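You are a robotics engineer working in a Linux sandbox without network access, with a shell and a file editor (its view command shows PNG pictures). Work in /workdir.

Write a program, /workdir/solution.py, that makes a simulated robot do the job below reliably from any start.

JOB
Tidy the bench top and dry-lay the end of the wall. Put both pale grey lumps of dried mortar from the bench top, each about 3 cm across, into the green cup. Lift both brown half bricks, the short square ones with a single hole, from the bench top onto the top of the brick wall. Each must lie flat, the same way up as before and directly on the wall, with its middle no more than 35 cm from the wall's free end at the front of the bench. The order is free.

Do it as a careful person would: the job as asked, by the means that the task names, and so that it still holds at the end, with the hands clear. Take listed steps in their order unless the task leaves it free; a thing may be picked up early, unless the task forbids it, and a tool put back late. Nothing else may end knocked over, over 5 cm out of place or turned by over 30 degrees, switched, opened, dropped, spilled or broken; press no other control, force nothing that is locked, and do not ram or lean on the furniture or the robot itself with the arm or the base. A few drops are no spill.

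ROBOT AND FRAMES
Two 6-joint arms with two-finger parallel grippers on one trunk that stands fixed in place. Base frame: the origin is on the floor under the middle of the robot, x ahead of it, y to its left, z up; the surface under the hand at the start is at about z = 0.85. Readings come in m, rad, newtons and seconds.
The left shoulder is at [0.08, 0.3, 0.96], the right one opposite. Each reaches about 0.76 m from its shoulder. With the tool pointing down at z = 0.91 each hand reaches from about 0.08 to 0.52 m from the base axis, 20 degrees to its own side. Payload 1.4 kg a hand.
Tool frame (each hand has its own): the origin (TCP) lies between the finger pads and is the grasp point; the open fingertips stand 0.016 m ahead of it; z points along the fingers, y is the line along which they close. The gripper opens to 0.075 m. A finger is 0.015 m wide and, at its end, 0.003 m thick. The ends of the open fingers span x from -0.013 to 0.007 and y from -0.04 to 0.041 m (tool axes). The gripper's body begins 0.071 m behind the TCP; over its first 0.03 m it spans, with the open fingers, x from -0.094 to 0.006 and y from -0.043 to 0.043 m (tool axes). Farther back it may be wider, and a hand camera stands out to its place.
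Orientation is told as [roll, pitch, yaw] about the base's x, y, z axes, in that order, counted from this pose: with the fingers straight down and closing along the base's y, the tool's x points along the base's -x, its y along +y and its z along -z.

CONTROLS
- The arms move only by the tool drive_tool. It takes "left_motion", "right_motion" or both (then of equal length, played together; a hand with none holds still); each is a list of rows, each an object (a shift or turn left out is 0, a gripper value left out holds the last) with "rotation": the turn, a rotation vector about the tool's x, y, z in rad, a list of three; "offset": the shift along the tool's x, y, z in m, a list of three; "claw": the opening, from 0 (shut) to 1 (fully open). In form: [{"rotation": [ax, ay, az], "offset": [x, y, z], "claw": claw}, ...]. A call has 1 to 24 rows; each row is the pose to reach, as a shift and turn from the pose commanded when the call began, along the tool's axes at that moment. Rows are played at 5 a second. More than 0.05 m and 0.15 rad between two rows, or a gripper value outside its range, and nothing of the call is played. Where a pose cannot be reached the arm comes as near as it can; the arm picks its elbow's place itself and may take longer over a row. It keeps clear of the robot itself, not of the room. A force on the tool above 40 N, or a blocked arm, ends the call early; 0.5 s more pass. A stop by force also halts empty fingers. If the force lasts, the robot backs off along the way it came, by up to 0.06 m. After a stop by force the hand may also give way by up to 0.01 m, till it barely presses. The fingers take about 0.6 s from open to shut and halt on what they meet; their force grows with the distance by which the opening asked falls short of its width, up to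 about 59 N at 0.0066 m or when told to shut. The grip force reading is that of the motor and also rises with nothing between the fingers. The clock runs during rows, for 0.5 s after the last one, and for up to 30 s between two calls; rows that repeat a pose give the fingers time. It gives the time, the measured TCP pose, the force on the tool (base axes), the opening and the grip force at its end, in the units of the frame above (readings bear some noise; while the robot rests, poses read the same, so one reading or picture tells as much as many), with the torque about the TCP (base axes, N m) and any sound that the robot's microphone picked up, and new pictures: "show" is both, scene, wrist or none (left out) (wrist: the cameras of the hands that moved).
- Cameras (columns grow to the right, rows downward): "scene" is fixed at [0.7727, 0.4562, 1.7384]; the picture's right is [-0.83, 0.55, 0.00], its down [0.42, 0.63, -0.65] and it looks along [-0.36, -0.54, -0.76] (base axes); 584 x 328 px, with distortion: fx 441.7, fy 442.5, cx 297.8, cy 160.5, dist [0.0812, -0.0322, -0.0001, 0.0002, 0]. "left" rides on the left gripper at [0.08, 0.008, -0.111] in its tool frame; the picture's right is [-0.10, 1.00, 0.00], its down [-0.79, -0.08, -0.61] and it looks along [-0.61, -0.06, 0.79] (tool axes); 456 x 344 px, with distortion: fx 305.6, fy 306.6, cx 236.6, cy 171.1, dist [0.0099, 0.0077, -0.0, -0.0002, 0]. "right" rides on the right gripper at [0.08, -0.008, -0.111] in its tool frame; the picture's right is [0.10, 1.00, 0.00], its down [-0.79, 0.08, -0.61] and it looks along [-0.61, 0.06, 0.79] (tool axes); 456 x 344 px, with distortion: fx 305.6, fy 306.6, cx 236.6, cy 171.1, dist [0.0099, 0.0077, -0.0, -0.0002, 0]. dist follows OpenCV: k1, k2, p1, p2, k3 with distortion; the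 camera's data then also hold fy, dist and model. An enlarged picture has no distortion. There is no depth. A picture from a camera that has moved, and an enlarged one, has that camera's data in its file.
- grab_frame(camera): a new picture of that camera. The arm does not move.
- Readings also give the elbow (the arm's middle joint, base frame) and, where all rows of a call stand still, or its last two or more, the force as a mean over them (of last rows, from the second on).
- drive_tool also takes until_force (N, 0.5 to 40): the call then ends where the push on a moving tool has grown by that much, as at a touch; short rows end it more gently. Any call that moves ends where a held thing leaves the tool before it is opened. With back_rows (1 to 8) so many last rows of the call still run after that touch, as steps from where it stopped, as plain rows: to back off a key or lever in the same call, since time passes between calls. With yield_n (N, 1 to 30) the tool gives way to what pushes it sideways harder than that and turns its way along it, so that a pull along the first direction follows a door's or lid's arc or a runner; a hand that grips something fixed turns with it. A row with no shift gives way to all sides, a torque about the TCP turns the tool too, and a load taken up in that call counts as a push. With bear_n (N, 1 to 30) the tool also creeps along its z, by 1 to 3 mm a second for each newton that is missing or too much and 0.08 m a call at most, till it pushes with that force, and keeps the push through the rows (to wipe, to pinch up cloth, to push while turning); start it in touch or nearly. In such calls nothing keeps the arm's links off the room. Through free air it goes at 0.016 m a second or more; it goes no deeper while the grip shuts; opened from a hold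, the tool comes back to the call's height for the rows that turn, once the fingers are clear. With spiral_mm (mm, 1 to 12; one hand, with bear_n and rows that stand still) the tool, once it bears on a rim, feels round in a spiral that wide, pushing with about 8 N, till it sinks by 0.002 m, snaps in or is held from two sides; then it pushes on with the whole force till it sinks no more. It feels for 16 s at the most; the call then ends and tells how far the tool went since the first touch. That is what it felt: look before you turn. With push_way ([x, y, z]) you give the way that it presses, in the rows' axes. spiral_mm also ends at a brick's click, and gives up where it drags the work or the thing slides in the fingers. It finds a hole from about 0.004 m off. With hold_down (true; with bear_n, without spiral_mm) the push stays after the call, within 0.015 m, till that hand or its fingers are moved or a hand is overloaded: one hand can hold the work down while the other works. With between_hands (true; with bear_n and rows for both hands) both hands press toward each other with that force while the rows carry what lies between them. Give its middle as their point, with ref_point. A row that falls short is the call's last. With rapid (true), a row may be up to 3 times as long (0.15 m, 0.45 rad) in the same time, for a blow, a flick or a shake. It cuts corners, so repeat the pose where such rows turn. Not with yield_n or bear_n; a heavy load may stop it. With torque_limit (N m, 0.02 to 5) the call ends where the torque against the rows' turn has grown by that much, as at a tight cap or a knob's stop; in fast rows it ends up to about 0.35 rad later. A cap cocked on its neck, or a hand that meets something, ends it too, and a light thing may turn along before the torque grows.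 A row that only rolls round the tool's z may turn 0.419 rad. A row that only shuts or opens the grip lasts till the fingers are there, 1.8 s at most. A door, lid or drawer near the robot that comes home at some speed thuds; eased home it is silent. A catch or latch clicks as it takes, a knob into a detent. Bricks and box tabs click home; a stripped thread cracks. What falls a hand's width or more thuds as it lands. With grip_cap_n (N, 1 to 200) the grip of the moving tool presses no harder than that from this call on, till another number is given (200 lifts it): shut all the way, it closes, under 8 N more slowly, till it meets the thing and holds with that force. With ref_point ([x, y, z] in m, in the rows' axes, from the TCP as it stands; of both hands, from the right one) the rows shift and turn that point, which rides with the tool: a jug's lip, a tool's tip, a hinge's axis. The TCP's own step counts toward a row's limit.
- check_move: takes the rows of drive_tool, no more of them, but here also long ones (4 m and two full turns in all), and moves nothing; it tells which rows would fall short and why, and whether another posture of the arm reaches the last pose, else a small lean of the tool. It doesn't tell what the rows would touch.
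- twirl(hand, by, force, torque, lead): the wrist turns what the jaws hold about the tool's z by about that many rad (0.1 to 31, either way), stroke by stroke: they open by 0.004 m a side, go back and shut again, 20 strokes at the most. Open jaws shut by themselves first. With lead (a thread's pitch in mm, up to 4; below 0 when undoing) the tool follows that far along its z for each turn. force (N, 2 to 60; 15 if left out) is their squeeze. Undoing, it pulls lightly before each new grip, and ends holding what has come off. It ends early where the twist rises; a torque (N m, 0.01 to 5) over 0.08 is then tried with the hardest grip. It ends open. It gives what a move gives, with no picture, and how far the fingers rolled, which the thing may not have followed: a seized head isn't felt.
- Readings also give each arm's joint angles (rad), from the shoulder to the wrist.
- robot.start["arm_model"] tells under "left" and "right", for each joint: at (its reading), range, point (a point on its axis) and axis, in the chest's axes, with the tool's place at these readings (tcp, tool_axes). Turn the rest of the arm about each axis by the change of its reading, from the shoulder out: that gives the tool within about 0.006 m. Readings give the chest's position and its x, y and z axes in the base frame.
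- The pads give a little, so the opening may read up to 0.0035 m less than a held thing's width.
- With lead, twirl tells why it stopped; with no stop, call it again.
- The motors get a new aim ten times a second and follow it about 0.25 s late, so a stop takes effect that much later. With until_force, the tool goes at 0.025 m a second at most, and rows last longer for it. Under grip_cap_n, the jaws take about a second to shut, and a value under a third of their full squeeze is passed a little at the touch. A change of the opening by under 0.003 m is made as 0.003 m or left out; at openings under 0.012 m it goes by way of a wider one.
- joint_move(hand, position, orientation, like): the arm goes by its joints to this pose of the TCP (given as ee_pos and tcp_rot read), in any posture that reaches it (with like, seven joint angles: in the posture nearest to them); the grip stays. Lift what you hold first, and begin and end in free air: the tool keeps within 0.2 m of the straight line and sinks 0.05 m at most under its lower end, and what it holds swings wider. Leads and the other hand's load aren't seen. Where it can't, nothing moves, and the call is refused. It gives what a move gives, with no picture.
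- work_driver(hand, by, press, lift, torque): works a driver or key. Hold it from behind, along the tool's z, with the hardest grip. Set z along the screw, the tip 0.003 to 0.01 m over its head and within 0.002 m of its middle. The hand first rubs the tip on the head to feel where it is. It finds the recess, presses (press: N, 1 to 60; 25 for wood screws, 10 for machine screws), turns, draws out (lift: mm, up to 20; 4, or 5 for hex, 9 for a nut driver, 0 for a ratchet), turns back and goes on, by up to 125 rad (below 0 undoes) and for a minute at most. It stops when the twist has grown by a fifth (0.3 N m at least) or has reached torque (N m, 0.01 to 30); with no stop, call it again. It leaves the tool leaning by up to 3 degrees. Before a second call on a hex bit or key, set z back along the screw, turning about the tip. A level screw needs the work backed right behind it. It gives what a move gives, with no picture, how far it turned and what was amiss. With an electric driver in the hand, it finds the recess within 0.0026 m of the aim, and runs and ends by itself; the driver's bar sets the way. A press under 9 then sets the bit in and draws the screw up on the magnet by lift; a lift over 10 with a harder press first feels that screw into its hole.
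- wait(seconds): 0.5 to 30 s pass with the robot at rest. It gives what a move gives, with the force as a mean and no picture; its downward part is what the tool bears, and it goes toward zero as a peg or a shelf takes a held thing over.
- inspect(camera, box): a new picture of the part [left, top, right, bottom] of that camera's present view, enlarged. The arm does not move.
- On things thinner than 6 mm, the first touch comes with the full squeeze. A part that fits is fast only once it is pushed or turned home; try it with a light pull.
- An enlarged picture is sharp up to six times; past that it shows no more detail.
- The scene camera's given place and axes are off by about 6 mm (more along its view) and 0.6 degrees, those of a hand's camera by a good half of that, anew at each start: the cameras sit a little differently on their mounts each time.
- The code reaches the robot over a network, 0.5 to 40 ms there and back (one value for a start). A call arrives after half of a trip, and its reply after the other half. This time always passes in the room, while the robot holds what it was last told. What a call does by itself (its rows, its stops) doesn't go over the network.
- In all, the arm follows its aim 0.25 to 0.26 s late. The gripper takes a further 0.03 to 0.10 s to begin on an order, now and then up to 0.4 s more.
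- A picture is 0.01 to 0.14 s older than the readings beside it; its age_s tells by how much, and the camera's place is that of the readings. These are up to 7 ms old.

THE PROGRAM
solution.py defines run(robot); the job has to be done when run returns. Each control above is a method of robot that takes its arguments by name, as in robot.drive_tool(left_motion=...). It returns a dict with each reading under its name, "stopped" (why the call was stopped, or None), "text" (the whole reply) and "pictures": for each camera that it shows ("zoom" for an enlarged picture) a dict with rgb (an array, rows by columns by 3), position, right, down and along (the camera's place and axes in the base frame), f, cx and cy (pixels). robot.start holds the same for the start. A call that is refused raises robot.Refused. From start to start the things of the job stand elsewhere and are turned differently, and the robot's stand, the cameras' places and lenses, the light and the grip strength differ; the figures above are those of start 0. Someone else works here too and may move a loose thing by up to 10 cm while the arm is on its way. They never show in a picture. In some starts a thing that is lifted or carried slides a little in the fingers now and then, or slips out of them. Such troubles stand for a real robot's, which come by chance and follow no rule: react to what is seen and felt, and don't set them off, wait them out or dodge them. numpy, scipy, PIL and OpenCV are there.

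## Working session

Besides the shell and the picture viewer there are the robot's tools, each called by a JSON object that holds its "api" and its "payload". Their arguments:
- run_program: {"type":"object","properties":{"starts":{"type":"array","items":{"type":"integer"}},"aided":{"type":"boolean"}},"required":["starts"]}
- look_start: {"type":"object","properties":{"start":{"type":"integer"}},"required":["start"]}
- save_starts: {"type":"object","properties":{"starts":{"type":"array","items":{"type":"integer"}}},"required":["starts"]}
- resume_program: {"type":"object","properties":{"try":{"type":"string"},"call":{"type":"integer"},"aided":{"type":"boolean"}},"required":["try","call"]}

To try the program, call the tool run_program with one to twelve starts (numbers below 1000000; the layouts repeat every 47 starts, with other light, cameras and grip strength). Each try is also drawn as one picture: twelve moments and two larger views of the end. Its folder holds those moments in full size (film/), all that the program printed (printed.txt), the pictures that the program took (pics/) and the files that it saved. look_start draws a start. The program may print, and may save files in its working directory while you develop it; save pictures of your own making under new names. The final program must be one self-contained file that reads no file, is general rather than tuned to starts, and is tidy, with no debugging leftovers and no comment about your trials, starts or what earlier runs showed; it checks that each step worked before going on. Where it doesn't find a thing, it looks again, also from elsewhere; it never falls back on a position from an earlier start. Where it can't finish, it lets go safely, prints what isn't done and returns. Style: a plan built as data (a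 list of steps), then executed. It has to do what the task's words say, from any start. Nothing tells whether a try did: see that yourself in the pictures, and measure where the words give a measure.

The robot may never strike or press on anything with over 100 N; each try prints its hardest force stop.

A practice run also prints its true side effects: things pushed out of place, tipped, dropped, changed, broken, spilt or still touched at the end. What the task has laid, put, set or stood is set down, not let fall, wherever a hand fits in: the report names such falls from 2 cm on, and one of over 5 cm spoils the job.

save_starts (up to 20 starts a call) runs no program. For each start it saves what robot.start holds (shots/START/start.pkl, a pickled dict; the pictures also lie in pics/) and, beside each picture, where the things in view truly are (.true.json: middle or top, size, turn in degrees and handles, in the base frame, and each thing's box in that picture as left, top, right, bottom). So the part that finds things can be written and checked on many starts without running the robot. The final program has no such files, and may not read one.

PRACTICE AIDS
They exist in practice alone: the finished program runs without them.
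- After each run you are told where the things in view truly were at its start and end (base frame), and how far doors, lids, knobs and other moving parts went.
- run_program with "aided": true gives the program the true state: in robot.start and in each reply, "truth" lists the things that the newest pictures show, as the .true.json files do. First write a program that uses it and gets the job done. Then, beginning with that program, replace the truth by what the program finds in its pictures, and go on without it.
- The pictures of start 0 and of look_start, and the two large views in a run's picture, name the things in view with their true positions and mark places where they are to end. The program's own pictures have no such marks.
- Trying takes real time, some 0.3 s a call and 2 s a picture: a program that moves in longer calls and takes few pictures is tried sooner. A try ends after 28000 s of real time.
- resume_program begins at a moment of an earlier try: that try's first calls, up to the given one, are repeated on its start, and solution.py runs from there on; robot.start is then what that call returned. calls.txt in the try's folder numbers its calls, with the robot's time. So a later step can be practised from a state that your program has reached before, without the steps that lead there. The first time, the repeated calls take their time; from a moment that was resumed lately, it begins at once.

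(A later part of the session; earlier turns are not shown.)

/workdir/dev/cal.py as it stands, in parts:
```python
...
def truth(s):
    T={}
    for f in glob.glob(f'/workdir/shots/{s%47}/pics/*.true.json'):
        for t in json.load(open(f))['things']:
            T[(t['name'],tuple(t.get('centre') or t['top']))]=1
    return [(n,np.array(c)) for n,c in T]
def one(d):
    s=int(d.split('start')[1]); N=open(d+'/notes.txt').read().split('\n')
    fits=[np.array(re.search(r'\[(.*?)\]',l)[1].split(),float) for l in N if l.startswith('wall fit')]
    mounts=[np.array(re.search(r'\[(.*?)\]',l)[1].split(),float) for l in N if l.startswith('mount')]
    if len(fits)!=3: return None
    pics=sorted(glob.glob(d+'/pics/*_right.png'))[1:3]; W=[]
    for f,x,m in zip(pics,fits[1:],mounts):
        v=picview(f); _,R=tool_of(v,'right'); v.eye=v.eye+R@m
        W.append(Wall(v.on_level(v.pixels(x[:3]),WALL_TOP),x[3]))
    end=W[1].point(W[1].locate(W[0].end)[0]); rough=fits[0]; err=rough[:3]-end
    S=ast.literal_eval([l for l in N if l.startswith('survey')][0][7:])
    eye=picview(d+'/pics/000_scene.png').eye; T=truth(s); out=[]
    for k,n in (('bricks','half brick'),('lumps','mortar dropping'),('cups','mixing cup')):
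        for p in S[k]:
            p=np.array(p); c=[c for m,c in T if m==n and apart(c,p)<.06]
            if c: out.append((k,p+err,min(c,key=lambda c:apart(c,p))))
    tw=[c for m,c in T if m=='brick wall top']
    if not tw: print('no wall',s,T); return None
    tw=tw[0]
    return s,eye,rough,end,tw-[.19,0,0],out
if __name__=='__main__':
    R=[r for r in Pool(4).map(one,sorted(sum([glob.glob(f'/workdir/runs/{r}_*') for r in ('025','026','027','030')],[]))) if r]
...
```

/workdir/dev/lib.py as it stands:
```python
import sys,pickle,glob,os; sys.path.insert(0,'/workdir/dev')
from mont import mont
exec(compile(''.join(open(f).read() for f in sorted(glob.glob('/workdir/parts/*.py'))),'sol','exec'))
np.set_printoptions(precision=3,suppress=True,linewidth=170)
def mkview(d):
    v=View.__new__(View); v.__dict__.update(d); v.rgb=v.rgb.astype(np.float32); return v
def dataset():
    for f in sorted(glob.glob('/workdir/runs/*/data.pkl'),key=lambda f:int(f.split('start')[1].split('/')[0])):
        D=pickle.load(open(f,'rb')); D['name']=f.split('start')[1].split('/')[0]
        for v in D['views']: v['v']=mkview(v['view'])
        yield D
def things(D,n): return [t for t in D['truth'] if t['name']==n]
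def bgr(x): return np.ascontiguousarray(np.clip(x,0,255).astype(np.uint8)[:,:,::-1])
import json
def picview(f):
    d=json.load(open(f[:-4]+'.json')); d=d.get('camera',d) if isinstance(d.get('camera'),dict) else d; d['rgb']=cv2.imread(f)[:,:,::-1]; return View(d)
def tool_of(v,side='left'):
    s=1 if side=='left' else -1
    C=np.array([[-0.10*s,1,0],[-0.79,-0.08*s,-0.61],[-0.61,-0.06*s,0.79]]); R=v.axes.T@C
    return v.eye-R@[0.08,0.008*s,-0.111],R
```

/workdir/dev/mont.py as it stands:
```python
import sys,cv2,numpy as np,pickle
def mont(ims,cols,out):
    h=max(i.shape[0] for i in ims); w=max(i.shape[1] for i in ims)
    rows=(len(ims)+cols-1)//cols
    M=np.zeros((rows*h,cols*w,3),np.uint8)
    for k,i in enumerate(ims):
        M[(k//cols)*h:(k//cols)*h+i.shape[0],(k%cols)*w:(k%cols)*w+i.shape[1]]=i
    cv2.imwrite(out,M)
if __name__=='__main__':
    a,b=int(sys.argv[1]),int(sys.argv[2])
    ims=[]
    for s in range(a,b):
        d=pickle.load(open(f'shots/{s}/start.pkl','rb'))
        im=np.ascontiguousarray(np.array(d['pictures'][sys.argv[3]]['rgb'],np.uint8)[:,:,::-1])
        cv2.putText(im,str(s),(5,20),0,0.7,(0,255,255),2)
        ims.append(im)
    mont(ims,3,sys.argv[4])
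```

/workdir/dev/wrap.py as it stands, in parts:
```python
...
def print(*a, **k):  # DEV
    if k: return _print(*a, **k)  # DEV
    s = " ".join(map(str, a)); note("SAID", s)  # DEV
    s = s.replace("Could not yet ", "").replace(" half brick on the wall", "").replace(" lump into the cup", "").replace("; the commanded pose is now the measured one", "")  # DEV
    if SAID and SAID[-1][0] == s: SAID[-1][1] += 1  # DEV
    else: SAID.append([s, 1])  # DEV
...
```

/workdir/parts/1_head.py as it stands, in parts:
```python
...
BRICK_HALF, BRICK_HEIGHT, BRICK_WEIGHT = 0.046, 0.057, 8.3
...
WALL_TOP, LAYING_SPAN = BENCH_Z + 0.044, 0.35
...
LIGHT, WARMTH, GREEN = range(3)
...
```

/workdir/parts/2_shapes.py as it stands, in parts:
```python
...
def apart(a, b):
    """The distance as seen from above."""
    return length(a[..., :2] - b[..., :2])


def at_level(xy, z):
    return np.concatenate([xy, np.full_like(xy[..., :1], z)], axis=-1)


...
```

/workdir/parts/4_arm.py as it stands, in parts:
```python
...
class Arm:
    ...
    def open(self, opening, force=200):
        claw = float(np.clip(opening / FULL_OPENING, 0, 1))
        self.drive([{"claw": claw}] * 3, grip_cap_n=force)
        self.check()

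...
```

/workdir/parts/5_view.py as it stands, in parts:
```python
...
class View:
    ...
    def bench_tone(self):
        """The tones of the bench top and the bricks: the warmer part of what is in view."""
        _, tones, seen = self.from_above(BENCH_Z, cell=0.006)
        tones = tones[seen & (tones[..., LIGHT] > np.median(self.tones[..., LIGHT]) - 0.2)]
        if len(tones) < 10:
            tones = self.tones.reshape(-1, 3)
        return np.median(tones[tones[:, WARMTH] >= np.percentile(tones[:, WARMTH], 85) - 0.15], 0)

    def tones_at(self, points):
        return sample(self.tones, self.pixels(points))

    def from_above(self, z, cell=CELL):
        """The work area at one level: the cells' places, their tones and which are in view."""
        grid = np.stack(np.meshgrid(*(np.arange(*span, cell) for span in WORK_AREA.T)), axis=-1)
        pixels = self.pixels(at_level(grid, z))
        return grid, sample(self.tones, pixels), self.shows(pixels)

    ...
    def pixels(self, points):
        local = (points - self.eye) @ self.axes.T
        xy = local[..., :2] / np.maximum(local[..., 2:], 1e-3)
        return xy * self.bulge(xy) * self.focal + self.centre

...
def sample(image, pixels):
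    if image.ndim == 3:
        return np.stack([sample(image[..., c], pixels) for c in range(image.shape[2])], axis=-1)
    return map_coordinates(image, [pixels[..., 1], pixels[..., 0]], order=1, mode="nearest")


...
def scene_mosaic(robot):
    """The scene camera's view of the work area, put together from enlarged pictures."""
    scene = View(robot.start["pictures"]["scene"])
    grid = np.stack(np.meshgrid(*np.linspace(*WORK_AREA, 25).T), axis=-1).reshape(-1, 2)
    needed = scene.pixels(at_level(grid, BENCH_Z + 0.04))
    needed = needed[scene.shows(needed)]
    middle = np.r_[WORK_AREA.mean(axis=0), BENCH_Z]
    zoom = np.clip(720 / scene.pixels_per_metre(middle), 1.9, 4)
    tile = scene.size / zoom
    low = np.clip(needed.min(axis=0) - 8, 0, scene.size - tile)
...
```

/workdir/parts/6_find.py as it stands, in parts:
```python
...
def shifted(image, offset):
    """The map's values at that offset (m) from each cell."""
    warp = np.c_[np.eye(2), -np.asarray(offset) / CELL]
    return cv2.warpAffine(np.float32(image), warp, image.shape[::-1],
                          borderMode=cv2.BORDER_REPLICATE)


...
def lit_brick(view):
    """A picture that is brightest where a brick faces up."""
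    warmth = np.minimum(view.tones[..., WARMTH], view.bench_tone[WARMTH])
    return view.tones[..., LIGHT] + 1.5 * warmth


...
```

{"api": "run_program", "payload": {"starts": [94,104,105,106,107,108,109,110,111,112,113,114]}}

```text
start 94: the program ran to its end; ended at 318 s after 230 calls; force stops 0; side effects: none; picture: runs/031_start94/film.png
truly, at the start (base frame, m): mortar dropping middle [0.504, -0.114, 0.86], turned -133.0 degrees; mixing cup middle [0.512, 0.122, 0.893], turned -149.0 degrees; half brick middle [0.557, -0.311, 0.878], turned -81.0 degrees; brick wall top top [0.5, -0.491, 0.894], turned -90.0 degrees; half brick middle [0.596, -0.13, 0.878], turned -90.0 degrees; mortared block middle [0.711, 0.235, 0.887], turned -88.0 degrees; face brick middle [0.711, 0.49, 0.878], turned -94.0 degrees; concrete block middle [0.711, -0.02, 0.878], turned -87.0 degrees
truly, at the end (base frame, m): mortar dropping middle [0.516, 0.122, 0.864], turned -88.0 degrees; mixing cup middle [0.511, 0.122, 0.893], turned -150.0 degrees; mortar dropping middle [0.485, 0.122, 0.862], turned 76.0 degrees; half brick middle [0.486, -0.481, 0.922], turned -91.0 degrees; half brick middle [0.37, -0.487, 0.922], turned -91.0 degrees
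The job is done.

start 104: the program ran to its end; ended at 272 s after 189 calls; force stops 0; side effects: none; picture: runs/031_start104/film.png
truly, at the start (base frame, m): mortar dropping middle [0.412, -0.026, 0.86], turned 149.0 degrees; mixing cup middle [0.424, 0.192, 0.893], turned 2.0 degrees; mortar dropping middle [0.46, -0.032, 0.858], turned -91.0 degrees; half brick middle [0.433, -0.297, 0.878], turned 5.0 degrees; brick wall top top [0.5, -0.491, 0.894], turned -90.0 degrees; half brick middle [0.44, -0.14, 0.878], turned 4.0 degrees; mortared block middle [0.665, 0.197, 0.887], turned -88.0 degrees; concrete block middle [0.665, -0.058, 0.878], turned -87.0 degrees
truly, at the end (base frame, m): mortar dropping middle [0.428, 0.189, 0.864], turned 155.0 degrees; mixing cup middle [0.425, 0.191, 0.893], turned 1.0 degrees; mortar dropping middle [0.452, 0.203, 0.862], turned -71.0 degrees; half brick middle [0.487, -0.489, 0.922], turned -2.0 degrees; half brick middle [0.367, -0.49, 0.922], turned -2.0 degrees
lay the other: it is no longer where it was mapped
The job is done.

start 105: the program ran to its end; ended at 298 s after 205 calls; force stops 0; side effects: none; picture: runs/031_start105/film.png
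truly, at the start (base frame, m): mortar dropping middle [0.386, 0.073, 0.86], turned -103.0 degrees; mixing cup middle [0.443, 0.272, 0.893], turned 52.0 degrees; mortar dropping middle [0.418, 0.133, 0.858], turned 128.0 degrees; half brick middle [0.566, -0.274, 0.878], turned -159.0 degrees; brick wall top top [0.55, -0.441, 0.894], turned -90.0 degrees; half brick middle [0.496, 0.006, 0.878], turned 170.0 degrees; mortared block middle [0.614, 0.285, 0.887], turned -88.0 degrees; face brick middle [0.614, 0.54, 0.878], turned -94.0 degrees; jointing iron middle [0.724, 0.607, 0.864], turned 88.0 degrees; concrete block middle [0.614, 0.03, 0.878], turned -87.0 degrees
truly, at the end (base frame, m): mortar dropping middle [0.441, 0.273, 0.864], turned -38.0 degrees; mixing cup middle [0.443, 0.272, 0.893], turned 52.0 degrees; mortar dropping middle [0.424, 0.249, 0.862], turned 107.0 degrees; half brick middle [0.52, -0.431, 0.922], turned -180.0 degrees; brick wall top top [0.55, -0.441, 0.894], turned -90.0 degrees; half brick middle [0.405, -0.434, 0.922], turned 90.0 degrees
The job is done.

start 106: the program ran to its end; ended at 274 s after 194 calls; force stops 0; side effects: none; picture: runs/031_start106/film.png
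truly, at the start (base frame, m): mortar dropping middle [0.434, -0.104, 0.86], turned -129.0 degrees; mixing cup middle [0.414, 0.105, 0.893], turned -177.0 degrees; mortar dropping middle [0.553, 0.006, 0.858], turned 2.0 degrees; half brick middle [0.525, -0.239, 0.878], turned 107.0 degrees; brick wall top top [0.55, -0.441, 0.894], turned -90.0 degrees; half brick middle [0.575, -0.091, 0.878], turned 106.0 degrees; face brick middle [0.715, 0.501, 0.878], turned -94.0 degrees; concrete block middle [0.715, -0.009, 0.878], turned -87.0 degrees
truly, at the end (base frame, m): mortar dropping middle [0.427, 0.12, 0.864], turned -136.0 degrees; mixing cup middle [0.414, 0.105, 0.893], turned -177.0 degrees; mortar dropping middle [0.4, 0.11, 0.862], turned -35.0 degrees; half brick middle [0.536, -0.441, 0.922], turned 93.0 degrees; brick wall top top [0.55, -0.441, 0.894], turned -90.0 degrees; half brick middle [0.418, -0.442, 0.922], turned 94.0 degrees
The job is done.

start 107: the program ran to its end; ended at 332 s after 234 calls; force stops 0; side effects: none; picture: runs/031_start107/film.png
truly, at the start (base frame, m): mortar dropping middle [0.515, -0.053, 0.86], turned 156.0 degrees; mixing cup middle [0.563, 0.242, 0.893], turned 36.0 degrees; mortar dropping middle [0.59, 0.078, 0.858], turned 47.0 degrees; half brick middle [0.598, -0.189, 0.878], turned -158.0 degrees; brick wall top top [0.65, -0.391, 0.894], turned -90.0 degrees; half brick middle [0.6, -0.03, 0.878], turned -90.0 degrees; mortared block middle [0.715, 0.335, 0.887], turned -88.0 degrees; concrete block middle [0.715, 0.08, 0.878], turned -87.0 degrees; face brick middle [0.715, 0.59, 0.878], turned -94.0 degrees
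truly, at the end (base frame, m): mortar dropping middle [0.554, 0.23, 0.868], turned 144.0 degrees; mixing cup middle [0.562, 0.242, 0.893], turned 37.0 degrees; mortar dropping middle [0.566, 0.245, 0.862], turned 42.0 degrees; half brick middle [0.637, -0.391, 0.922], turned -177.0 degrees; half brick middle [0.513, -0.392, 0.922], turned -88.0 degrees
lay one: the hand's camera does not show the half brick
The job is done.

start 108: the program ran to its end; ended at 460 s after 299 calls; force stops 11, the hardest at 41 N; side effects: none; picture: runs/031_start108/film.png
truly, at the start (base frame, m): mortar dropping middle [0.379, 0.116, 0.86], turned -99.0 degrees; mixing cup middle [0.555, 0.288, 0.893], turned 79.0 degrees; mortar dropping middle [0.456, 0.028, 0.858], turned -141.0 degrees; half brick middle [0.466, -0.231, 0.878], turned -173.0 degrees; brick wall top top [0.5, -0.441, 0.894], turned -90.0 degrees; half brick middle [0.521, -0.083, 0.878], turned -7.0 degrees; mortared block middle [0.709, 0.285, 0.887], turned -88.0 degrees; face brick middle [0.709, 0.54, 0.878], turned -94.0 degrees; concrete block middle [0.709, 0.03, 0.878], turned -87.0 degrees
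truly, at the end (base frame, m): mortar dropping middle [0.379, 0.116, 0.86], turned -99.0 degrees; mixing cup middle [0.555, 0.288, 0.893], turned 79.0 degrees; mortar dropping middle [0.456, 0.028, 0.858], turned -141.0 degrees; half brick middle [0.466, -0.231, 0.878], turned -173.0 degrees; brick wall top top [0.5, -0.441, 0.894], turned -90.0 degrees; half brick middle [0.521, -0.083, 0.878], turned -7.0 degrees
nd): the arm was blocked
gauge the wall's end: stopped in row 22 (right hand): the force on the tool passed its limit at 40 N (the readings are from after the stop)
gauge the wall's end: stopped in row 3 (right hand): the force on the tool passed its limit at 40 N (the readings are from after the stop)
gauge the wall's end: stopped in row 22 (right hand): the force on the tool passed its limit at 41 N (the readings are from after the stop)
While clearing the right hand: stopped in row 19 (right hand): the arm was blocked
gauge the wall's end: stopped in row 3 (right hand): the arm was blocked
gauge the wall's end: stopped in row 1 (right hand): the force on the tool passed its limit at 40 N (the readings are from after the stop)
lay one: the bench cannot be mapped without the wall
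lay the other: the bench cannot be mapped without the wall
put one: the bench cannot be mapped without the wall
put the other: the bench cannot be mapped without the wall
lay one: the bench cannot be mapped without the wall
lay the other: the bench cannot be mapped without the wall
gauge the wall's end: stopped in row 22 (right hand): the force on the tool passed its limit at 40 N (the readings are from after the stop)
While clearing the right hand: stopped in row 19 (right hand): the arm was blocked
gauge the wall's end: stopped in row 3 (right hand): the arm was blocked
gauge the wall's end: stopped in row 22 (right hand): the force on the tool passed its limit at 40 N (the readings are from after the stop)
While clearing the right hand: stopped in row 20 (right hand): the arm was blocked
gauge the wall's end: stopped in row 3 (right hand): the arm was blocked
gauge the wall's end: stopped in row 19 (right hand): the force on the tool passed its limit at 40 N (the readings are from after the stop)
gauge the wall's end: stopped in row 7 (right hand): the force on the tool passed its limit at 40 N (the readings are from after the stop)
gauge the wall's end: stopped in row 5 (right hand): the force on the tool passed its limit at 40 N (the readings are from after the stop)
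lay one: the bench cannot be mapped without the wall
lay the other: the bench cannot be mapped without the wall
put one: the bench cannot be mapped without the wall
put the other: the bench cannot be mapped without the wall
lay one: the bench cannot be mapped without the wall
lay the other: the bench cannot be mapped without the wall
Not done: gauge the wall's end; lay one; lay the other; put one; put the other

start 109: the program ran to its end; ended at 988 s after 631 calls; force stops 0; side effects: none; picture: runs/031_start109/film.png
truly, at the start (base frame, m): mortar dropping middle [0.445, 0.097, 0.86], turned -145.0 degrees; mixing cup middle [0.61, 0.204, 0.893], turned 54.0 degrees; mortar dropping middle [0.596, 0.032, 0.858], turned 75.0 degrees; half brick middle [0.528, -0.251, 0.878], turned 93.0 degrees; brick wall top top [0.55, -0.441, 0.894], turned -90.0 degrees; half brick middle [0.6, -0.111, 0.878], turned -108.0 degrees; mortared block middle [0.781, 0.285, 0.887], turned -88.0 degrees
truly, at the end (base frame, m): mixing cup middle [0.61, 0.204, 0.893], turned 54.0 degrees; mortar dropping middle [0.612, 0.216, 0.865], turned 52.0 degrees; half brick middle [0.528, -0.251, 0.878], turned 93.0 degrees; brick wall top top [0.55, -0.441, 0.894], turned -90.0 degrees; half brick middle [0.6, -0.111, 0.878], turned -108.0 degrees
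truly, parts that move: emergency stop slides from 0 (shut) to 8 (open) mm: 0 at the start, 0 to 0 on the way, 0 at the end
lay one: it lies awkwardly, and is left until the lumps are out of its way
lay the other: it lies awkwardly, and is left until the lumps are out of its way
lay one: there is no room or reach for the hand x7
lay the other: there is no room or reach for the hand
lay the other: no view shows any bricks that could be tried
lay one: it lies awkwardly, and is left until the lumps are out of its way
lay the other: it lies awkwardly, and is left until the lumps are out of its way
lay one: there is no room or reach for the hand x7
lay the other: there is no room or reach for the hand
lay the other: no view shows any bricks that could be tried
Not done: lay one; lay the other

start 110: the program ran to its end; ended at 282 s after 197 calls; force stops 0; side effects: none; picture: runs/031_start110/film.png
truly, at the start (base frame, m): mortar dropping middle [0.366, -0.07, 0.86], turned -169.0 degrees; mixing cup middle [0.38, 0.142, 0.893], turned -99.0 degrees; mortar dropping middle [0.507, 0.128, 0.858], turned -131.0 degrees; half brick middle [0.378, -0.178, 0.878], turned 148.0 degrees; brick wall top top [0.5, -0.441, 0.894], turned -90.0 degrees; half brick middle [0.455, -0.044, 0.878], turned -88.0 degrees; mortared block middle [0.607, 0.285, 0.887], turned -88.0 degrees; face brick middle [0.607, 0.54, 0.878], turned -94.0 degrees; concrete block middle [0.607, 0.03, 0.878], turned -87.0 degrees; jointing iron middle [0.717, 0.607, 0.864], turned 88.0 degrees
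truly, at the end (base frame, m): mortar dropping middle [0.378, 0.137, 0.864], turned 149.0 degrees; mixing cup middle [0.379, 0.14, 0.893], turned -96.0 degrees; mortar dropping middle [0.39, 0.152, 0.868], turned -117.0 degrees; half brick middle [0.496, -0.451, 0.922], turned 89.0 degrees; half brick middle [0.383, -0.449, 0.922], turned -91.0 degrees
The job is done.

start 111: the program ran to its end; ended at 392 s after 246 calls; force stops 0; side effects: mortar dropping on the floor; picture: runs/031_start111/film.png
truly, at the start (base frame, m): mortar dropping middle [0.526, 0.033, 0.86], turned -118.0 degrees; mixing cup middle [0.514, 0.256, 0.893], turned 2.0 degrees; mortar dropping middle [0.438, -0.017, 0.858], turned -120.0 degrees; half brick middle [0.586, -0.257, 0.878], turned 159.0 degrees; brick wall top top [0.6, -0.441, 0.894], turned -90.0 degrees; half brick middle [0.651, -0.131, 0.878], turned 93.0 degrees; mortared block middle [0.656, 0.285, 0.887], turned -88.0 degrees; concrete block middle [0.656, 0.03, 0.878], turned -87.0 degrees; face brick middle [0.656, 0.54, 0.878], turned -94.0 degrees
truly, at the end (base frame, m): mortar dropping middle [0.513, 0.254, 0.864], turned -40.0 degrees; mixing cup middle [0.514, 0.256, 0.893], turned 2.0 degrees; half brick middle [0.57, -0.426, 0.922], turned 93.0 degrees; half brick middle [0.454, -0.428, 0.922], turned 92.0 degrees
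lay the other: the hand's camera does not show the half brick
put one: stopped in row 22 (left hand): the held thing left the tool
put the other: no view shows any lumps that could be tried x2
Not done: put the other

start 112: the program ran to its end; ended at 268 s after 196 calls; force stops 0; side effects: none; picture: runs/031_start112/film.png
truly, at the start (base frame, m): mortar dropping middle [0.445, 0.082, 0.86], turned 36.0 degrees; mixing cup middle [0.454, 0.263, 0.893], turned -117.0 degrees; mortar dropping middle [0.523, 0.03, 0.858], turned -17.0 degrees; half brick middle [0.451, -0.242, 0.878], turned 74.0 degrees; brick wall top top [0.5, -0.441, 0.894], turned -90.0 degrees; half brick middle [0.468, -0.075, 0.878], turned -95.0 degrees; mortared block middle [0.699, 0.285, 0.887], turned -88.0 degrees
truly, at the end (base frame, m): mortar dropping middle [0.451, 0.266, 0.864], turned 9.0 degrees; mixing cup middle [0.449, 0.264, 0.893], turned -123.0 degrees; mortar dropping middle [0.423, 0.252, 0.863], turned -129.0 degrees; half brick middle [0.495, -0.439, 0.922], turned 93.0 degrees; half brick middle [0.373, -0.442, 0.922], turned -88.0 degrees
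The job is done.

start 113: the program ran to its end; ended at 558 s after 370 calls; force stops 0; side effects: half brick tipped; half brick was dropped, not set down; picture: runs/031_start113/film.png
truly, at the start (base frame, m): mortar dropping middle [0.449, -0.006, 0.86], turned 86.0 degrees; mixing cup middle [0.511, 0.281, 0.893], turned 102.0 degrees; mortar dropping middle [0.492, 0.14, 0.858], turned -88.0 degrees; half brick middle [0.505, -0.197, 0.878], turned -74.0 degrees; brick wall top top [0.5, -0.391, 0.894], turned -90.0 degrees; half brick middle [0.553, -0.037, 0.878], turned 27.0 degrees; mortared block middle [0.718, 0.335, 0.887], turned -88.0 degrees; concrete block middle [0.718, 0.08, 0.878], turned -87.0 degrees
truly, at the end (base frame, m): mortar dropping middle [0.512, 0.281, 0.864], turned 179.0 degrees; mixing cup middle [0.511, 0.281, 0.893], turned 102.0 degrees; mortar dropping middle [0.503, 0.285, 0.878], turned -20.0 degrees; half brick middle [0.364, -0.293, 0.867], turned -90.0 degrees; half brick middle [0.485, -0.382, 0.922], turned 0.0 degrees
lay one: stopped in row 8 (right hand): the held thing left the tool
lay the other: stopped in row 10 (right hand): the held thing left the tool
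lay the other: stopped in row 7 (right hand): the held thing left the tool
lay the other: no view shows any bricks that could be tried x4
Not done: lay the other

start 114: the program ran to its end; ended at 301 s after 210 calls; force stops 0; side effects: none; picture: runs/031_start114/film.png
truly, at the start (base frame, m): mortar dropping middle [0.451, -0.015, 0.86], turned 89.0 degrees; mixing cup middle [0.416, 0.175, 0.893], turned 98.0 degrees; mortar dropping middle [0.586, 0.096, 0.858], turned -41.0 degrees; half brick middle [0.572, -0.202, 0.878], turned -141.0 degrees; brick wall top top [0.55, -0.391, 0.894], turned -90.0 degrees; half brick middle [0.582, -0.058, 0.878], turned -111.0 degrees; mortared block middle [0.715, 0.293, 0.887], turned -88.0 degrees; face brick middle [0.715, 0.548, 0.878], turned -94.0 degrees; concrete block middle [0.715, 0.038, 0.878], turned -87.0 degrees
truly, at the end (base frame, m): mortar dropping middle [0.416, 0.173, 0.864], turned 122.0 degrees; mixing cup middle [0.416, 0.174, 0.893], turned 99.0 degrees; mortar dropping middle [0.444, 0.182, 0.862], turned -95.0 degrees; half brick middle [0.53, -0.384, 0.922], turned 179.0 degrees; half brick middle [0.409, -0.382, 0.922], turned -179.0 degrees
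lay the other: it is no longer where it was mapped
The job is done.
```

```bash
cd /workdir && for s in 108 109; do echo "--- $s"; head -18 runs/031_start$s/notes.txt | cut -c1-200; done; for s in 111 113; do echo "--- $s"; grep -B8 -A3 "!!!!! stopped" runs/031_start$s/notes.txt | grep -v "SAID\|mount\|look" | cut -c1-170; done
```

```text
--- 108
===== gauge the wall's end
    left 20 goal [0.17 0.47 1.   1.   0.2 ] miss [ 1.  1.  2.  1. -1.] w 0.0749 F [1.7, 1.5, 2.4]  
    right 10 goal [ 0.24 -0.28  1.    0.1   0.2 ] miss [  0.  -1.  -0.  -6. -13.] w 0.0749 F [0.9, -1.6, 2.5]  
wall fit [ 0.7493 -0.4334  0.8939  0.0052 -0.0001] -0.4348 22
    right 3 goal [ 0.24 -0.28  1.    0.1   0.2 ] miss [  0.  -1.   0.  -4. -10.] w 0.0749 F [1.7, -0.7, 0.5]  
    right 10 goal [ 0.3  -0.15  1.1   0.4   0.3 ] miss [ 3. -0.  1.  1. 20.] w 0.0749 F [-3.1, -2.7, -3.9]  
look []
mount [-0.0037  0.0004  0.0024] 0.5704
    right 10 goal [ 0.24 -0.28  1.    0.1   0.2 ] miss [ 3. -1.  2. -1. -3.] w 0.0749 F [1.1, 1.5, 1.9]  
    left 3 goal [0.17 0.47 1.   1.   0.2 ] miss [ 0.  0. -0.  2. -6.] w 0.0749 F [1.2, 1.5, 1.4]  
    left 19 goal [ 0.3   0.15  1.1  -0.3   0.3 ] miss [ 1.  2. -1. 10.  9.] w 0.0749 F [-2.5, 2.0, -3.6]  
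look []
mount [ 0.0003 -0.0016  0.0002] 0.4111
    left 19 goal [0.17 0.47 1.   1.   0.2 ] miss [-0. -2.  2. -1.  4.] w 0.0749 F [-0.6, -1.0, 1.3]  
    right 3 goal [ 0.24 -0.28  1.    0.1   0.2 ] miss [ 0. -1.  0. -1. -6.] w 0.0749 F [1.7, 1.3, 2.0]  
    right 10 goal [ 0.3  -0.38  1.1  -0.1   0.3 ] miss [ 5.  0.  1.  1. 19.] w 0.0749 F [-2.6, 2.2, -3.6]  
look []
mount [-0.0035  0.      0.0026] 1.0521
--- 109
===== gauge the wall's end
    left 20 goal [0.17 0.47 1.   1.   0.2 ] miss [ 0.  1.  1.  0. -2.] w 0.075 F [1.0, 0.5, 1.7]  
    right 14 goal [ 0.24 -0.28  1.    0.1   0.2 ] miss [ 4.  0.  1. -1.  4.] w 0.075 F [2.1, -1.5, 2.7]  
wall fit [ 0.7043 -0.4534  0.894   0.0013  0.    ] -0.5918 21
    right 21 goal [ 0.6841 -0.3933  0.964   0.0013  0.3   ] miss [-107.   17.  -38.    3.   12.] w 0.075 F [3.7, -0.4, 2.4]  
look []
mount [ 0.0013 -0.002  -0.0016] 0.3223
wall fit [ 0.727  -0.4294  0.869  -0.0289  0.0836] -0.632 33
    right 15 goal [ 0.6404 -0.4005  0.964   0.0013  0.3   ] miss [-72.  13. -26.  -1.   9.] w 0.075 F [4.9, -1.1, 1.8]  
look []
mount [ 0.0013 -0.0016 -0.0016] 0.5547
wall fit [ 0.7079 -0.4372  0.8794  0.0103  0.03  ] -0.7199 43
    right 20 goal [ 0.24 -0.28  1.    0.1   0.2 ] miss [ 2. -2.  1. -4.  8.] w 0.075 F [2.1, 0.4, 2.2]  
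===== lay one half brick on the wall
survey {'bricks': [[0.515, -0.247, 0.907], [0.588, -0.106, 0.907]], 'lumps': [[0.584, 0.038, 0.859], [0.432, 0.103, 0.859]], 'cups': [[0.596, 0.213, 0.935]], 'blocks': [[0.775, 0.006, 0.907], [0.772, 
SAID Could not yet lay one half brick on the wall: it lies awkwardly, and is left until the lumps are out of its way
!!!!! it lies awkwardly, and is left until the lumps are out of its way
===== lay the other half brick on the wall
--- 111
    left 8 goal [ 0.4361 -0.0156  0.8661 -1.693   0.304 ] miss [ -3.   2.   2.   7. -11.] w 0.0432 F [0.3, -0.9, 2.0]  
    left 3 goal [ 0.4361 -0.0156  0.8661 -1.693   0.304 ] miss [ -4.   2.   2.   8. -11.] w 0.0418 F [1.9, -3.3, 3.8]  
    left 8 goal [ 0.4361 -0.0156  0.8661 -1.693   0.304 ] miss [ 0. -3.  5. -7. 10.] w 0.0174 F [1.6, -1.5, 0.7]  
    left 3 goal [ 0.4361 -0.0156  0.8661 -1.693   0.304 ] miss [ 0. -3.  5. -9. 10.] w 0.0168 F [-0.3, -0.3, -0.8]  
    left 3 goal [ 0.4361 -0.0156  0.8661 -1.693   0.304 ] miss [ 0. -3.  5. -9. 10.] w 0.0168 F [0.1, 0.1, 0.1]  
    left 6 goal [ 0.4366 -0.0135  0.9117 -1.6931  0.3   ] miss [-0. -2. -1. -2.  5.] w 0.0168 F [-5.2, 3.9, -1.0]  
    left 24 goal [ 0.4763  0.2476  1.     -0.1754  0.205 ] miss [ -10.  -27.    2. -183.   20.] w 0.0 F [2.0, -1.4, 2.0] stopped in row 22 (left hand): the held thing lef
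!!!!! stopped in row 22 (left hand): the held thing left the tool; the commanded pose is now the measured one
    left 20 goal [0.17 0.47 1.   1.   0.2 ] miss [-0.  0.  1.  3.  9.] w 0.0 F [-0.5, -1.6, 0.7]  
===== put one lump into the cup
survey {'bricks': [], 'lumps': [[0.518, 0.038, 0.859]], 'cups': [[0.51, 0.257, 0.935]], 'blocks': [[0.641, 0.061, 0.907], [0.643, 0.007, 0.907], [0.649, 0.305, 0.925], [0
--- 113
    right 2 goal [ 0.4905 -0.169   0.9309  0.2443  0.4   ] miss [ 0.  0. -2. -1. -4.] w 0.0531 F [-1.5, 0.8, -2.7]  
    right 2 goal [ 0.4905 -0.169   0.9309  0.2443  0.4   ] miss [ 1.  0. -1. -2.  1.] w 0.0531 F [2.7, 1.5, -0.5]  
    right 8 goal [ 0.4929 -0.1684  0.9039  0.2443  0.4   ] miss [ 1. -0.  9. -3. 21.] w 0.0531 F [-1.9, -0.7, 0.4]  
    right 2 goal [ 0.4929 -0.1684  0.9039  0.2443  0.4   ] miss [ 2. -0.  1. -3.  7.] w 0.0531 F [-2.5, -1.1, 0.1]  
    right 3 goal [ 0.4929 -0.1684  0.9039  0.2443  0.4   ] miss [ 1.  0. -0.  4.  3.] w 0.03 F [-3.3, -1.2, 0.6]  
    right 8 goal [ 0.4929 -0.1684  0.9039  0.2443  0.4   ] miss [2. 0. 1. 2. 6.] w 0.03 F [-3.9, -1.0, -7.3]  
    right 10 goal [ 0.4929 -0.1684  0.9567  0.2443  0.4   ] miss [ 18.   7.  13.  -1. 106.] w 0.0 F [1.3, 0.8, -2.3] stopped in row 8 (right hand): the held thing left th
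!!!!! stopped in row 8 (right hand): the held thing left the tool; the commanded pose is now the measured one
    right 16 goal [ 0.24 -0.28  1.    0.1   0.2 ] miss [3. 1. 0. 0. 6.] w 0.0 F [1.9, 0.6, 1.3]  
===== lay one half brick on the wall
survey {'bricks': [[0.555, -0.034, 0.907], [0.504, -0.193, 0.907]], 'lumps': [[0.448, -0.006, 0.859], [0.493, 0.143, 0.859]], 'cups': [[0.51, 0.283, 0.935]], 'blocks': [[
--
    right 3 goal [ 0.4922 -0.1647  0.9037  0.1745  0.4   ] miss [ 0.  1. -1. -4. -2.] w 0.03 F [-1.6, -0.8, 0.5]  
    right 8 goal [ 0.4922 -0.1647  0.9037  0.1745  0.4   ] miss [ 1.  1.  1. -9.  3.] w 0.03 F [-1.2, -0.8, -6.1]  
    right 7 goal [ 0.4922 -0.1647  0.9367  0.1745  0.4   ] miss [  0.   1. -10. -14. -15.] w 0.03 F [-2.0, -1.3, -10.7]  
    right 2 goal [ 0.4922 -0.1647  0.9367  0.1745  0.4   ] miss [ -0.   1.  -5. -11.  -9.] w 0.03 F [2.3, -0.1, -9.6]  
    right 6 goal [ 0.4689 -0.1794  0.9781  0.1464  0.4   ] miss [ 1.  6. -6.  1. -7.] w 0.0297 F [9.5, 4.0, -6.0]  
    right 2 goal [ 0.4689 -0.1794  0.9781  0.1464  0.4   ] miss [-2.  2. -1. -5. -7.] w 0.0297 F [5.6, 2.1, -6.8]  
    right 18 goal [ 0.3642 -0.3558  0.9781  0.0196  0.4   ] miss [ 14. 103.  22. -13. 101.] w 0.0 F [-0.8, 0.3, -0.6] stopped in row 10 (right hand): the held thing left 
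!!!!! stopped in row 10 (right hand): the held thing left the tool; the commanded pose is now the measured one
    right 9 goal [ 0.24 -0.28  1.    0.1   0.2 ] miss [4. 0. 2. 2. 8.] w 0.0 F [1.5, 1.5, 2.3]  
===== lay the other half brick on the wall
survey {'bricks': [[0.377, -0.247, 0.907]], 'lumps': [[0.448, -0.006, 0.859], [0.493, 0.143, 0.859]], 'cups': [[0.51, 0.283, 0.935]], 'blocks': [[0.719, 0.114, 0.907], [0
--
    right 2 goal [ 0.3792 -0.2154  0.9297 -0.384   0.4   ] miss [ 0. -0.  0. -0.  2.] w 0.0525 F [0.2, 0.3, 1.7]  
    right 8 goal [ 0.3816 -0.2164  0.9027 -0.384   0.4   ] miss [-1. -0.  1. -0.  2.] w 0.0525 F [-1.0, 0.7, 2.5]  
    right 3 goal [ 0.3816 -0.2164  0.9027 -0.384   0.4   ] miss [-0. -0. -1. -0. -2.] w 0.03 F [-0.5, 1.4, 2.1]  
    right 8 goal [ 0.3816 -0.2164  0.9027 -0.384   0.4   ] miss [ 1.  0.  0. -4.  0.] w 0.03 F [-2.7, -0.1, -7.4]  
    right 14 goal [ 0.3816 -0.2164  0.9781 -0.384   0.4   ] miss [  2.   2. -10.  -2. -19.] w 0.03 F [-3.6, -1.8, -12.3]  
    right 2 goal [ 0.3816 -0.2164  0.9781 -0.384   0.4   ] miss [-1.  2.  2. -5. -4.] w 0.03 F [1.1, -0.3, -9.8]  
    right 13 goal [ 0.3642 -0.3558  0.9781  0.0196  0.4   ] miss [  24.   68.   24. -205.   99.] w 0.0 F [0.9, 1.1, -0.2] stopped in row 7 (right hand): the held thing le
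!!!!! stopped in row 7 (right hand): the held thing left the tool; the commanded pose is now the measured one
    right 9 goal [ 0.24 -0.28  1.    0.1   0.2 ] miss [ 3. -1.  2. -7.  7.] w 0.0 F [2.6, -0.4, 1.9]  
===== lay the other half brick on the wall
survey {'bricks': [], 'lumps': [[0.448, -0.006, 0.859], [0.493, 0.143, 0.859]], 'cups': [[0.51, 0.283, 0.935]], 'blocks': [[0.719, 0.114, 0.907], [0.722, 0.059, 0.907], [
```

View /workdir/runs/031_start108/film.png

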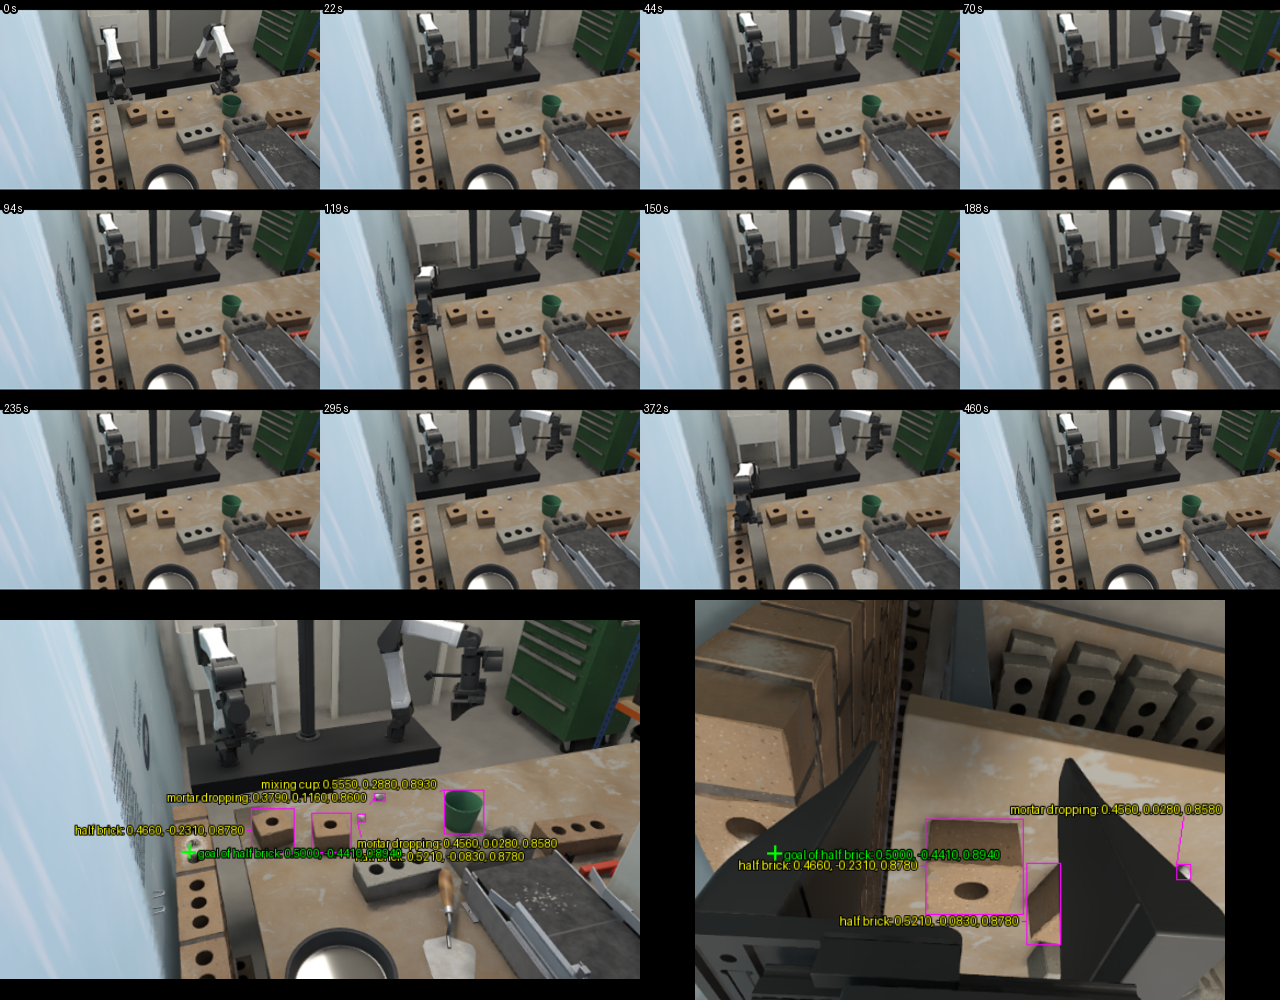

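```bash
cd /workdir && ls runs/031_start108/pics | head -30 | tr '\n' ' '; cat runs/031_start108/pics/005_zoom.json 2>/dev/null | head -c 600; echo; sed -n 18,40p runs/031_start108/notes.txt | cut -c1-200; cat > dev/mos.py <<'E'
from lib import *
class Fake:
    def __init__(s,d):
        def pic(f):
            x=json.load(open(f[:-4]+'.json')); x=x.get('camera',x) if isinstance(x.get('camera'),dict) else x; x['rgb']=cv2.imread(f)[:,:,::-1]; return x
        s.pic=pic; s.start={'pictures':{'scene':pic(d+'/pics/000_scene.png')}}; s.z=iter(sorted(glob.glob(d+'/pics/*zoom*.png')))
    def inspect(s,**k): return {'pictures':{'zoom':s.pic(next(s.z))}}
def wall_truth(s):
    if s%47==21: return np.array([.31,-.391,.894])
    for f in glob.glob(f'/workdir/shots/{s%47}/pics/*.true.json'):
        for t in json.load(open(f))['things']:
            if t['name']=='brick wall top': return np.array(t['top'])-[.19,0,0]
if __name__=='__main__':
    os.makedirs('/workdir/dev/mos',exist_ok=True)
    for d in sorted(glob.glob('/workdir/runs/0*_*')):
        s=int(d.split('start')[1]); f=f'/workdir/dev/mos/{s}.pkl'
        if int(d.split('/')[-1][:3])<18 or os.path.exists(f) or not os.path.exists(d+'/notes.txt') or 'gauge' not in open(d+'/notes.txt').read(50): continue
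        try: v=scene_mosaic(Fake(d))
        except Exception as e: print(d,repr(e)); continue
        x=dict(v.__dict__); x['rgb']=v.rgb.clip(0,255).astype(np.uint8); pickle.dump(x,open(f,'wb'))
    print(len(os.listdir('/workdir/dev/mos')))
E
cd dev && python3 mos.py
```

```text
000_left.json 000_left.png 000_right.json 000_right.png 000_scene.json 000_scene.png 006_zoom.json 006_zoom.png 007_zoom.json 007_zoom.png 008_zoom.json 008_zoom.png 009_zoom.json 009_zoom.png 013_right.json 013_right.png 020_left.json 020_left.png 026_right.json 026_right.png 036_zoom.json 036_zoom.png 037_zoom.json 037_zoom.png 038_zoom.json 038_zoom.png 039_zoom.json 039_zoom.png 042_right.json 042_right.png 
mount [-0.0035  0.      0.0026] 1.0521
    right 10 goal [ 0.24 -0.28  1.    0.1   0.2 ] miss [-1.  1.  1. -4. -5.] w 0.0749 F [1.8, -1.5, 2.4]  
wall fit [ 0.7146 -0.4678  0.8941 -0.0363  0.    ] -0.5792 16
    right 22 goal [ 0.6969 -0.4071  0.964  -0.0363  0.3   ] miss [-120.   21.   -4.    3.   91.] w 0.0749 F [-1.8, 0.7, -0.7] stopped in row 19 (right hand): the force on the tool passed its limit at 
SAID Could not yet gauge the wall's end: stopped in row 19 (right hand): the force on the tool passed its limit at 40 N (the readings are from after the stop); the commanded pose is now the measured o
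!!!!! stopped in row 19 (right hand): the force on the tool passed its limit at 40 N (the readings are from after the stop); the commanded pose is now the measured one
    right 18 goal [ 0.24 -0.28  1.    0.1   0.2 ] miss [ -3.   1.  15.  -1. -17.] w 0.0749 F [1.9, -0.8, 2.2]  
===== gauge the wall's end
wall fit [ 0.7494 -0.4331  0.894   0.0025 -0.0001] -0.4345 21
    right 3 goal [ 0.24 -0.28  1.    0.1   0.2 ] miss [ 0.  0.  0.  5. -4.] w 0.0749 F [2.7, -0.5, 1.3]  
    right 10 goal [ 0.3  -0.15  1.1   0.4   0.3 ] miss [ 6.  3.  1. -2. 23.] w 0.0749 F [-1.3, -1.3, -3.0]  
look []
mount [-0.0035  0.      0.0026] 1.618
    right 10 goal [ 0.24 -0.28  1.    0.1   0.2 ] miss [-1. -1.  2.  1. -6.] w 0.0749 F [2.0, 1.7, 1.8]  
    left 3 goal [0.17 0.47 1.   1.   0.2 ] miss [-0. -1.  1.  0.  3.] w 0.0749 F [-0.2, 0.2, 0.2]  
    left 19 goal [ 0.3   0.15  1.1  -0.3   0.3 ] miss [ 1. -0. -1. 14.  4.] w 0.0749 F [-1.9, 2.1, -3.5]  
look []
mount [ 0.0003 -0.0016  0.0002] 0.8259
    left 19 goal [0.17 0.47 1.   1.   0.2 ] miss [-4. -2.  4.  0. -1.] w 0.0749 F [-0.1, -2.7, -0.2]  
    right 3 goal [ 0.24 -0.28  1.    0.1   0.2 ] miss [-0. -1.  1.  1. -4.] w 0.0749 F [1.3, 0.9, 1.6]  
    right 10 goal [ 0.3  -0.38  1.1  -0.1   0.3 ] miss [ 4. -1.  1.  2. 19.] w 0.0749 F [-3.3, 3.7, -5.5]  
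look []
mount [-0.0035  0.      0.0026] 2.0799
81
```

```bash
cd /workdir/dev && cat > wf.py <<'E'
from mos import *
from multiprocessing import Pool
def cases():
    for f in sorted(glob.glob('/workdir/dev/mos/*.pkl'),key=lambda f:int(f.split('/')[-1][:-4])):
        yield int(f.split('/')[-1][:-4]), f
def borders_of(view):
    grid, _, seen = view.from_above(WALL_TOP)
    image, borders = sample(lit_brick(view), view.pixels(at_level(grid, WALL_TOP))), []
    for side, (along, cells) in product((-1, 1), ((0.14, 140), (0.025, 20))):
        step = shifted(image, (0, -0.007 * side)) - shifted(image, (0, 0.007 * side))
        step = cv2.blur(np.clip(step, -0.3, 0.3) * seen, (cells, 1))
        borders.append(shifted(step, (along, side * BRICK_HALF)))
    across = cv2.blur(image, (1, 36))
    beyond = np.max([shifted(across, (-gap, 0)) for gap in (0.005, 0.015, 0.025, 0.035)], axis=0)
    borders.append(np.minimum(shifted(across, (0.005, 0)) - beyond, 0.3) * seen)
    warmth = cv2.blur(view.tones_at(at_level(grid, WALL_TOP))[..., WARMTH], (140, 36))
    is_warm = shifted(warmth, (0.14, 0)) > view.bench_tone[WARMTH] - 0.15
    score = (np.min(borders, axis=0) + 0.1 * np.mean(borders, axis=0)) * is_warm
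    return grid,score
def one(a):
    s,f=a; v=mkview(pickle.load(open(f,'rb'))); t=wall_truth(s); g,sc=borders_of(v)
    near=apart(g,t)<.07; far=~near
    return s,sc[near].max(),sc[far].max(),g[far][sc[far].argmax()]-t[:2],sc[far&(g[...,0]<.58)].max()
if __name__=='__main__':
    R=Pool(4).map(one,list(cases()))
    for r in sorted(R,key=lambda r:r[1]-r[2])[:14]: print(*[np.round(x,3) for x in r])
    print(np.sort([r[1] for r in R])[:8],np.sort([r[4] for r in R])[-8:])
E
python3 wf.py; cat > wv.py <<'E'
from mos import *
ims=[]
for s in map(int,sys.argv[1:]):
    v=mkview(pickle.load(open(f'mos/{s}.pkl','rb'))); g,_,_=v.from_above(WALL_TOP,.001)
    ims.append(bgr(sample(v.rgb,v.pixels(at_level(g,WALL_TOP))))[:300])
cv2.imwrite('/tmp/wv.png',np.vstack([np.hstack(ims[i:i+2]) for i in range(0,len(ims),2)]))
E
python3 wv.py 108 109 94 68
```

```text
108 0.227 0.313 [0.446 0.015] 0.233
105 0.307 0.325 [ 0.456 -0.001] 0.219
103 0.318 0.324 [ 0.342 -0.005] 0.058
109 0.324 0.33 [ 0.35  -0.019] 0.25
71 0.326 0.32 [ 0.328 -0.017] 0.237
62 0.318 0.306 [ 0.394 -0.009] 0.219
96 0.325 0.312 [ 0.332 -0.019] 0.244
2 0.326 0.303 [0.386 0.011] 0.242
11 0.327 0.303 [0.398 0.011] 0.165
51 0.318 0.294 [ 0.408 -0.001] 0.25
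65 0.322 0.29 [ 0.454 -0.015] 0.242
49 0.326 0.293 [ 0.334 -0.023] 0.232
75 0.325 0.29 [0.336 0.007] 0.223
53 0.323 0.287 [0.334 0.013] 0.222
[0.227 0.278 0.302 0.307 0.309 0.312 0.313 0.314] [0.25  0.251 0.252 0.252 0.256 0.264 0.267 0.267]
```

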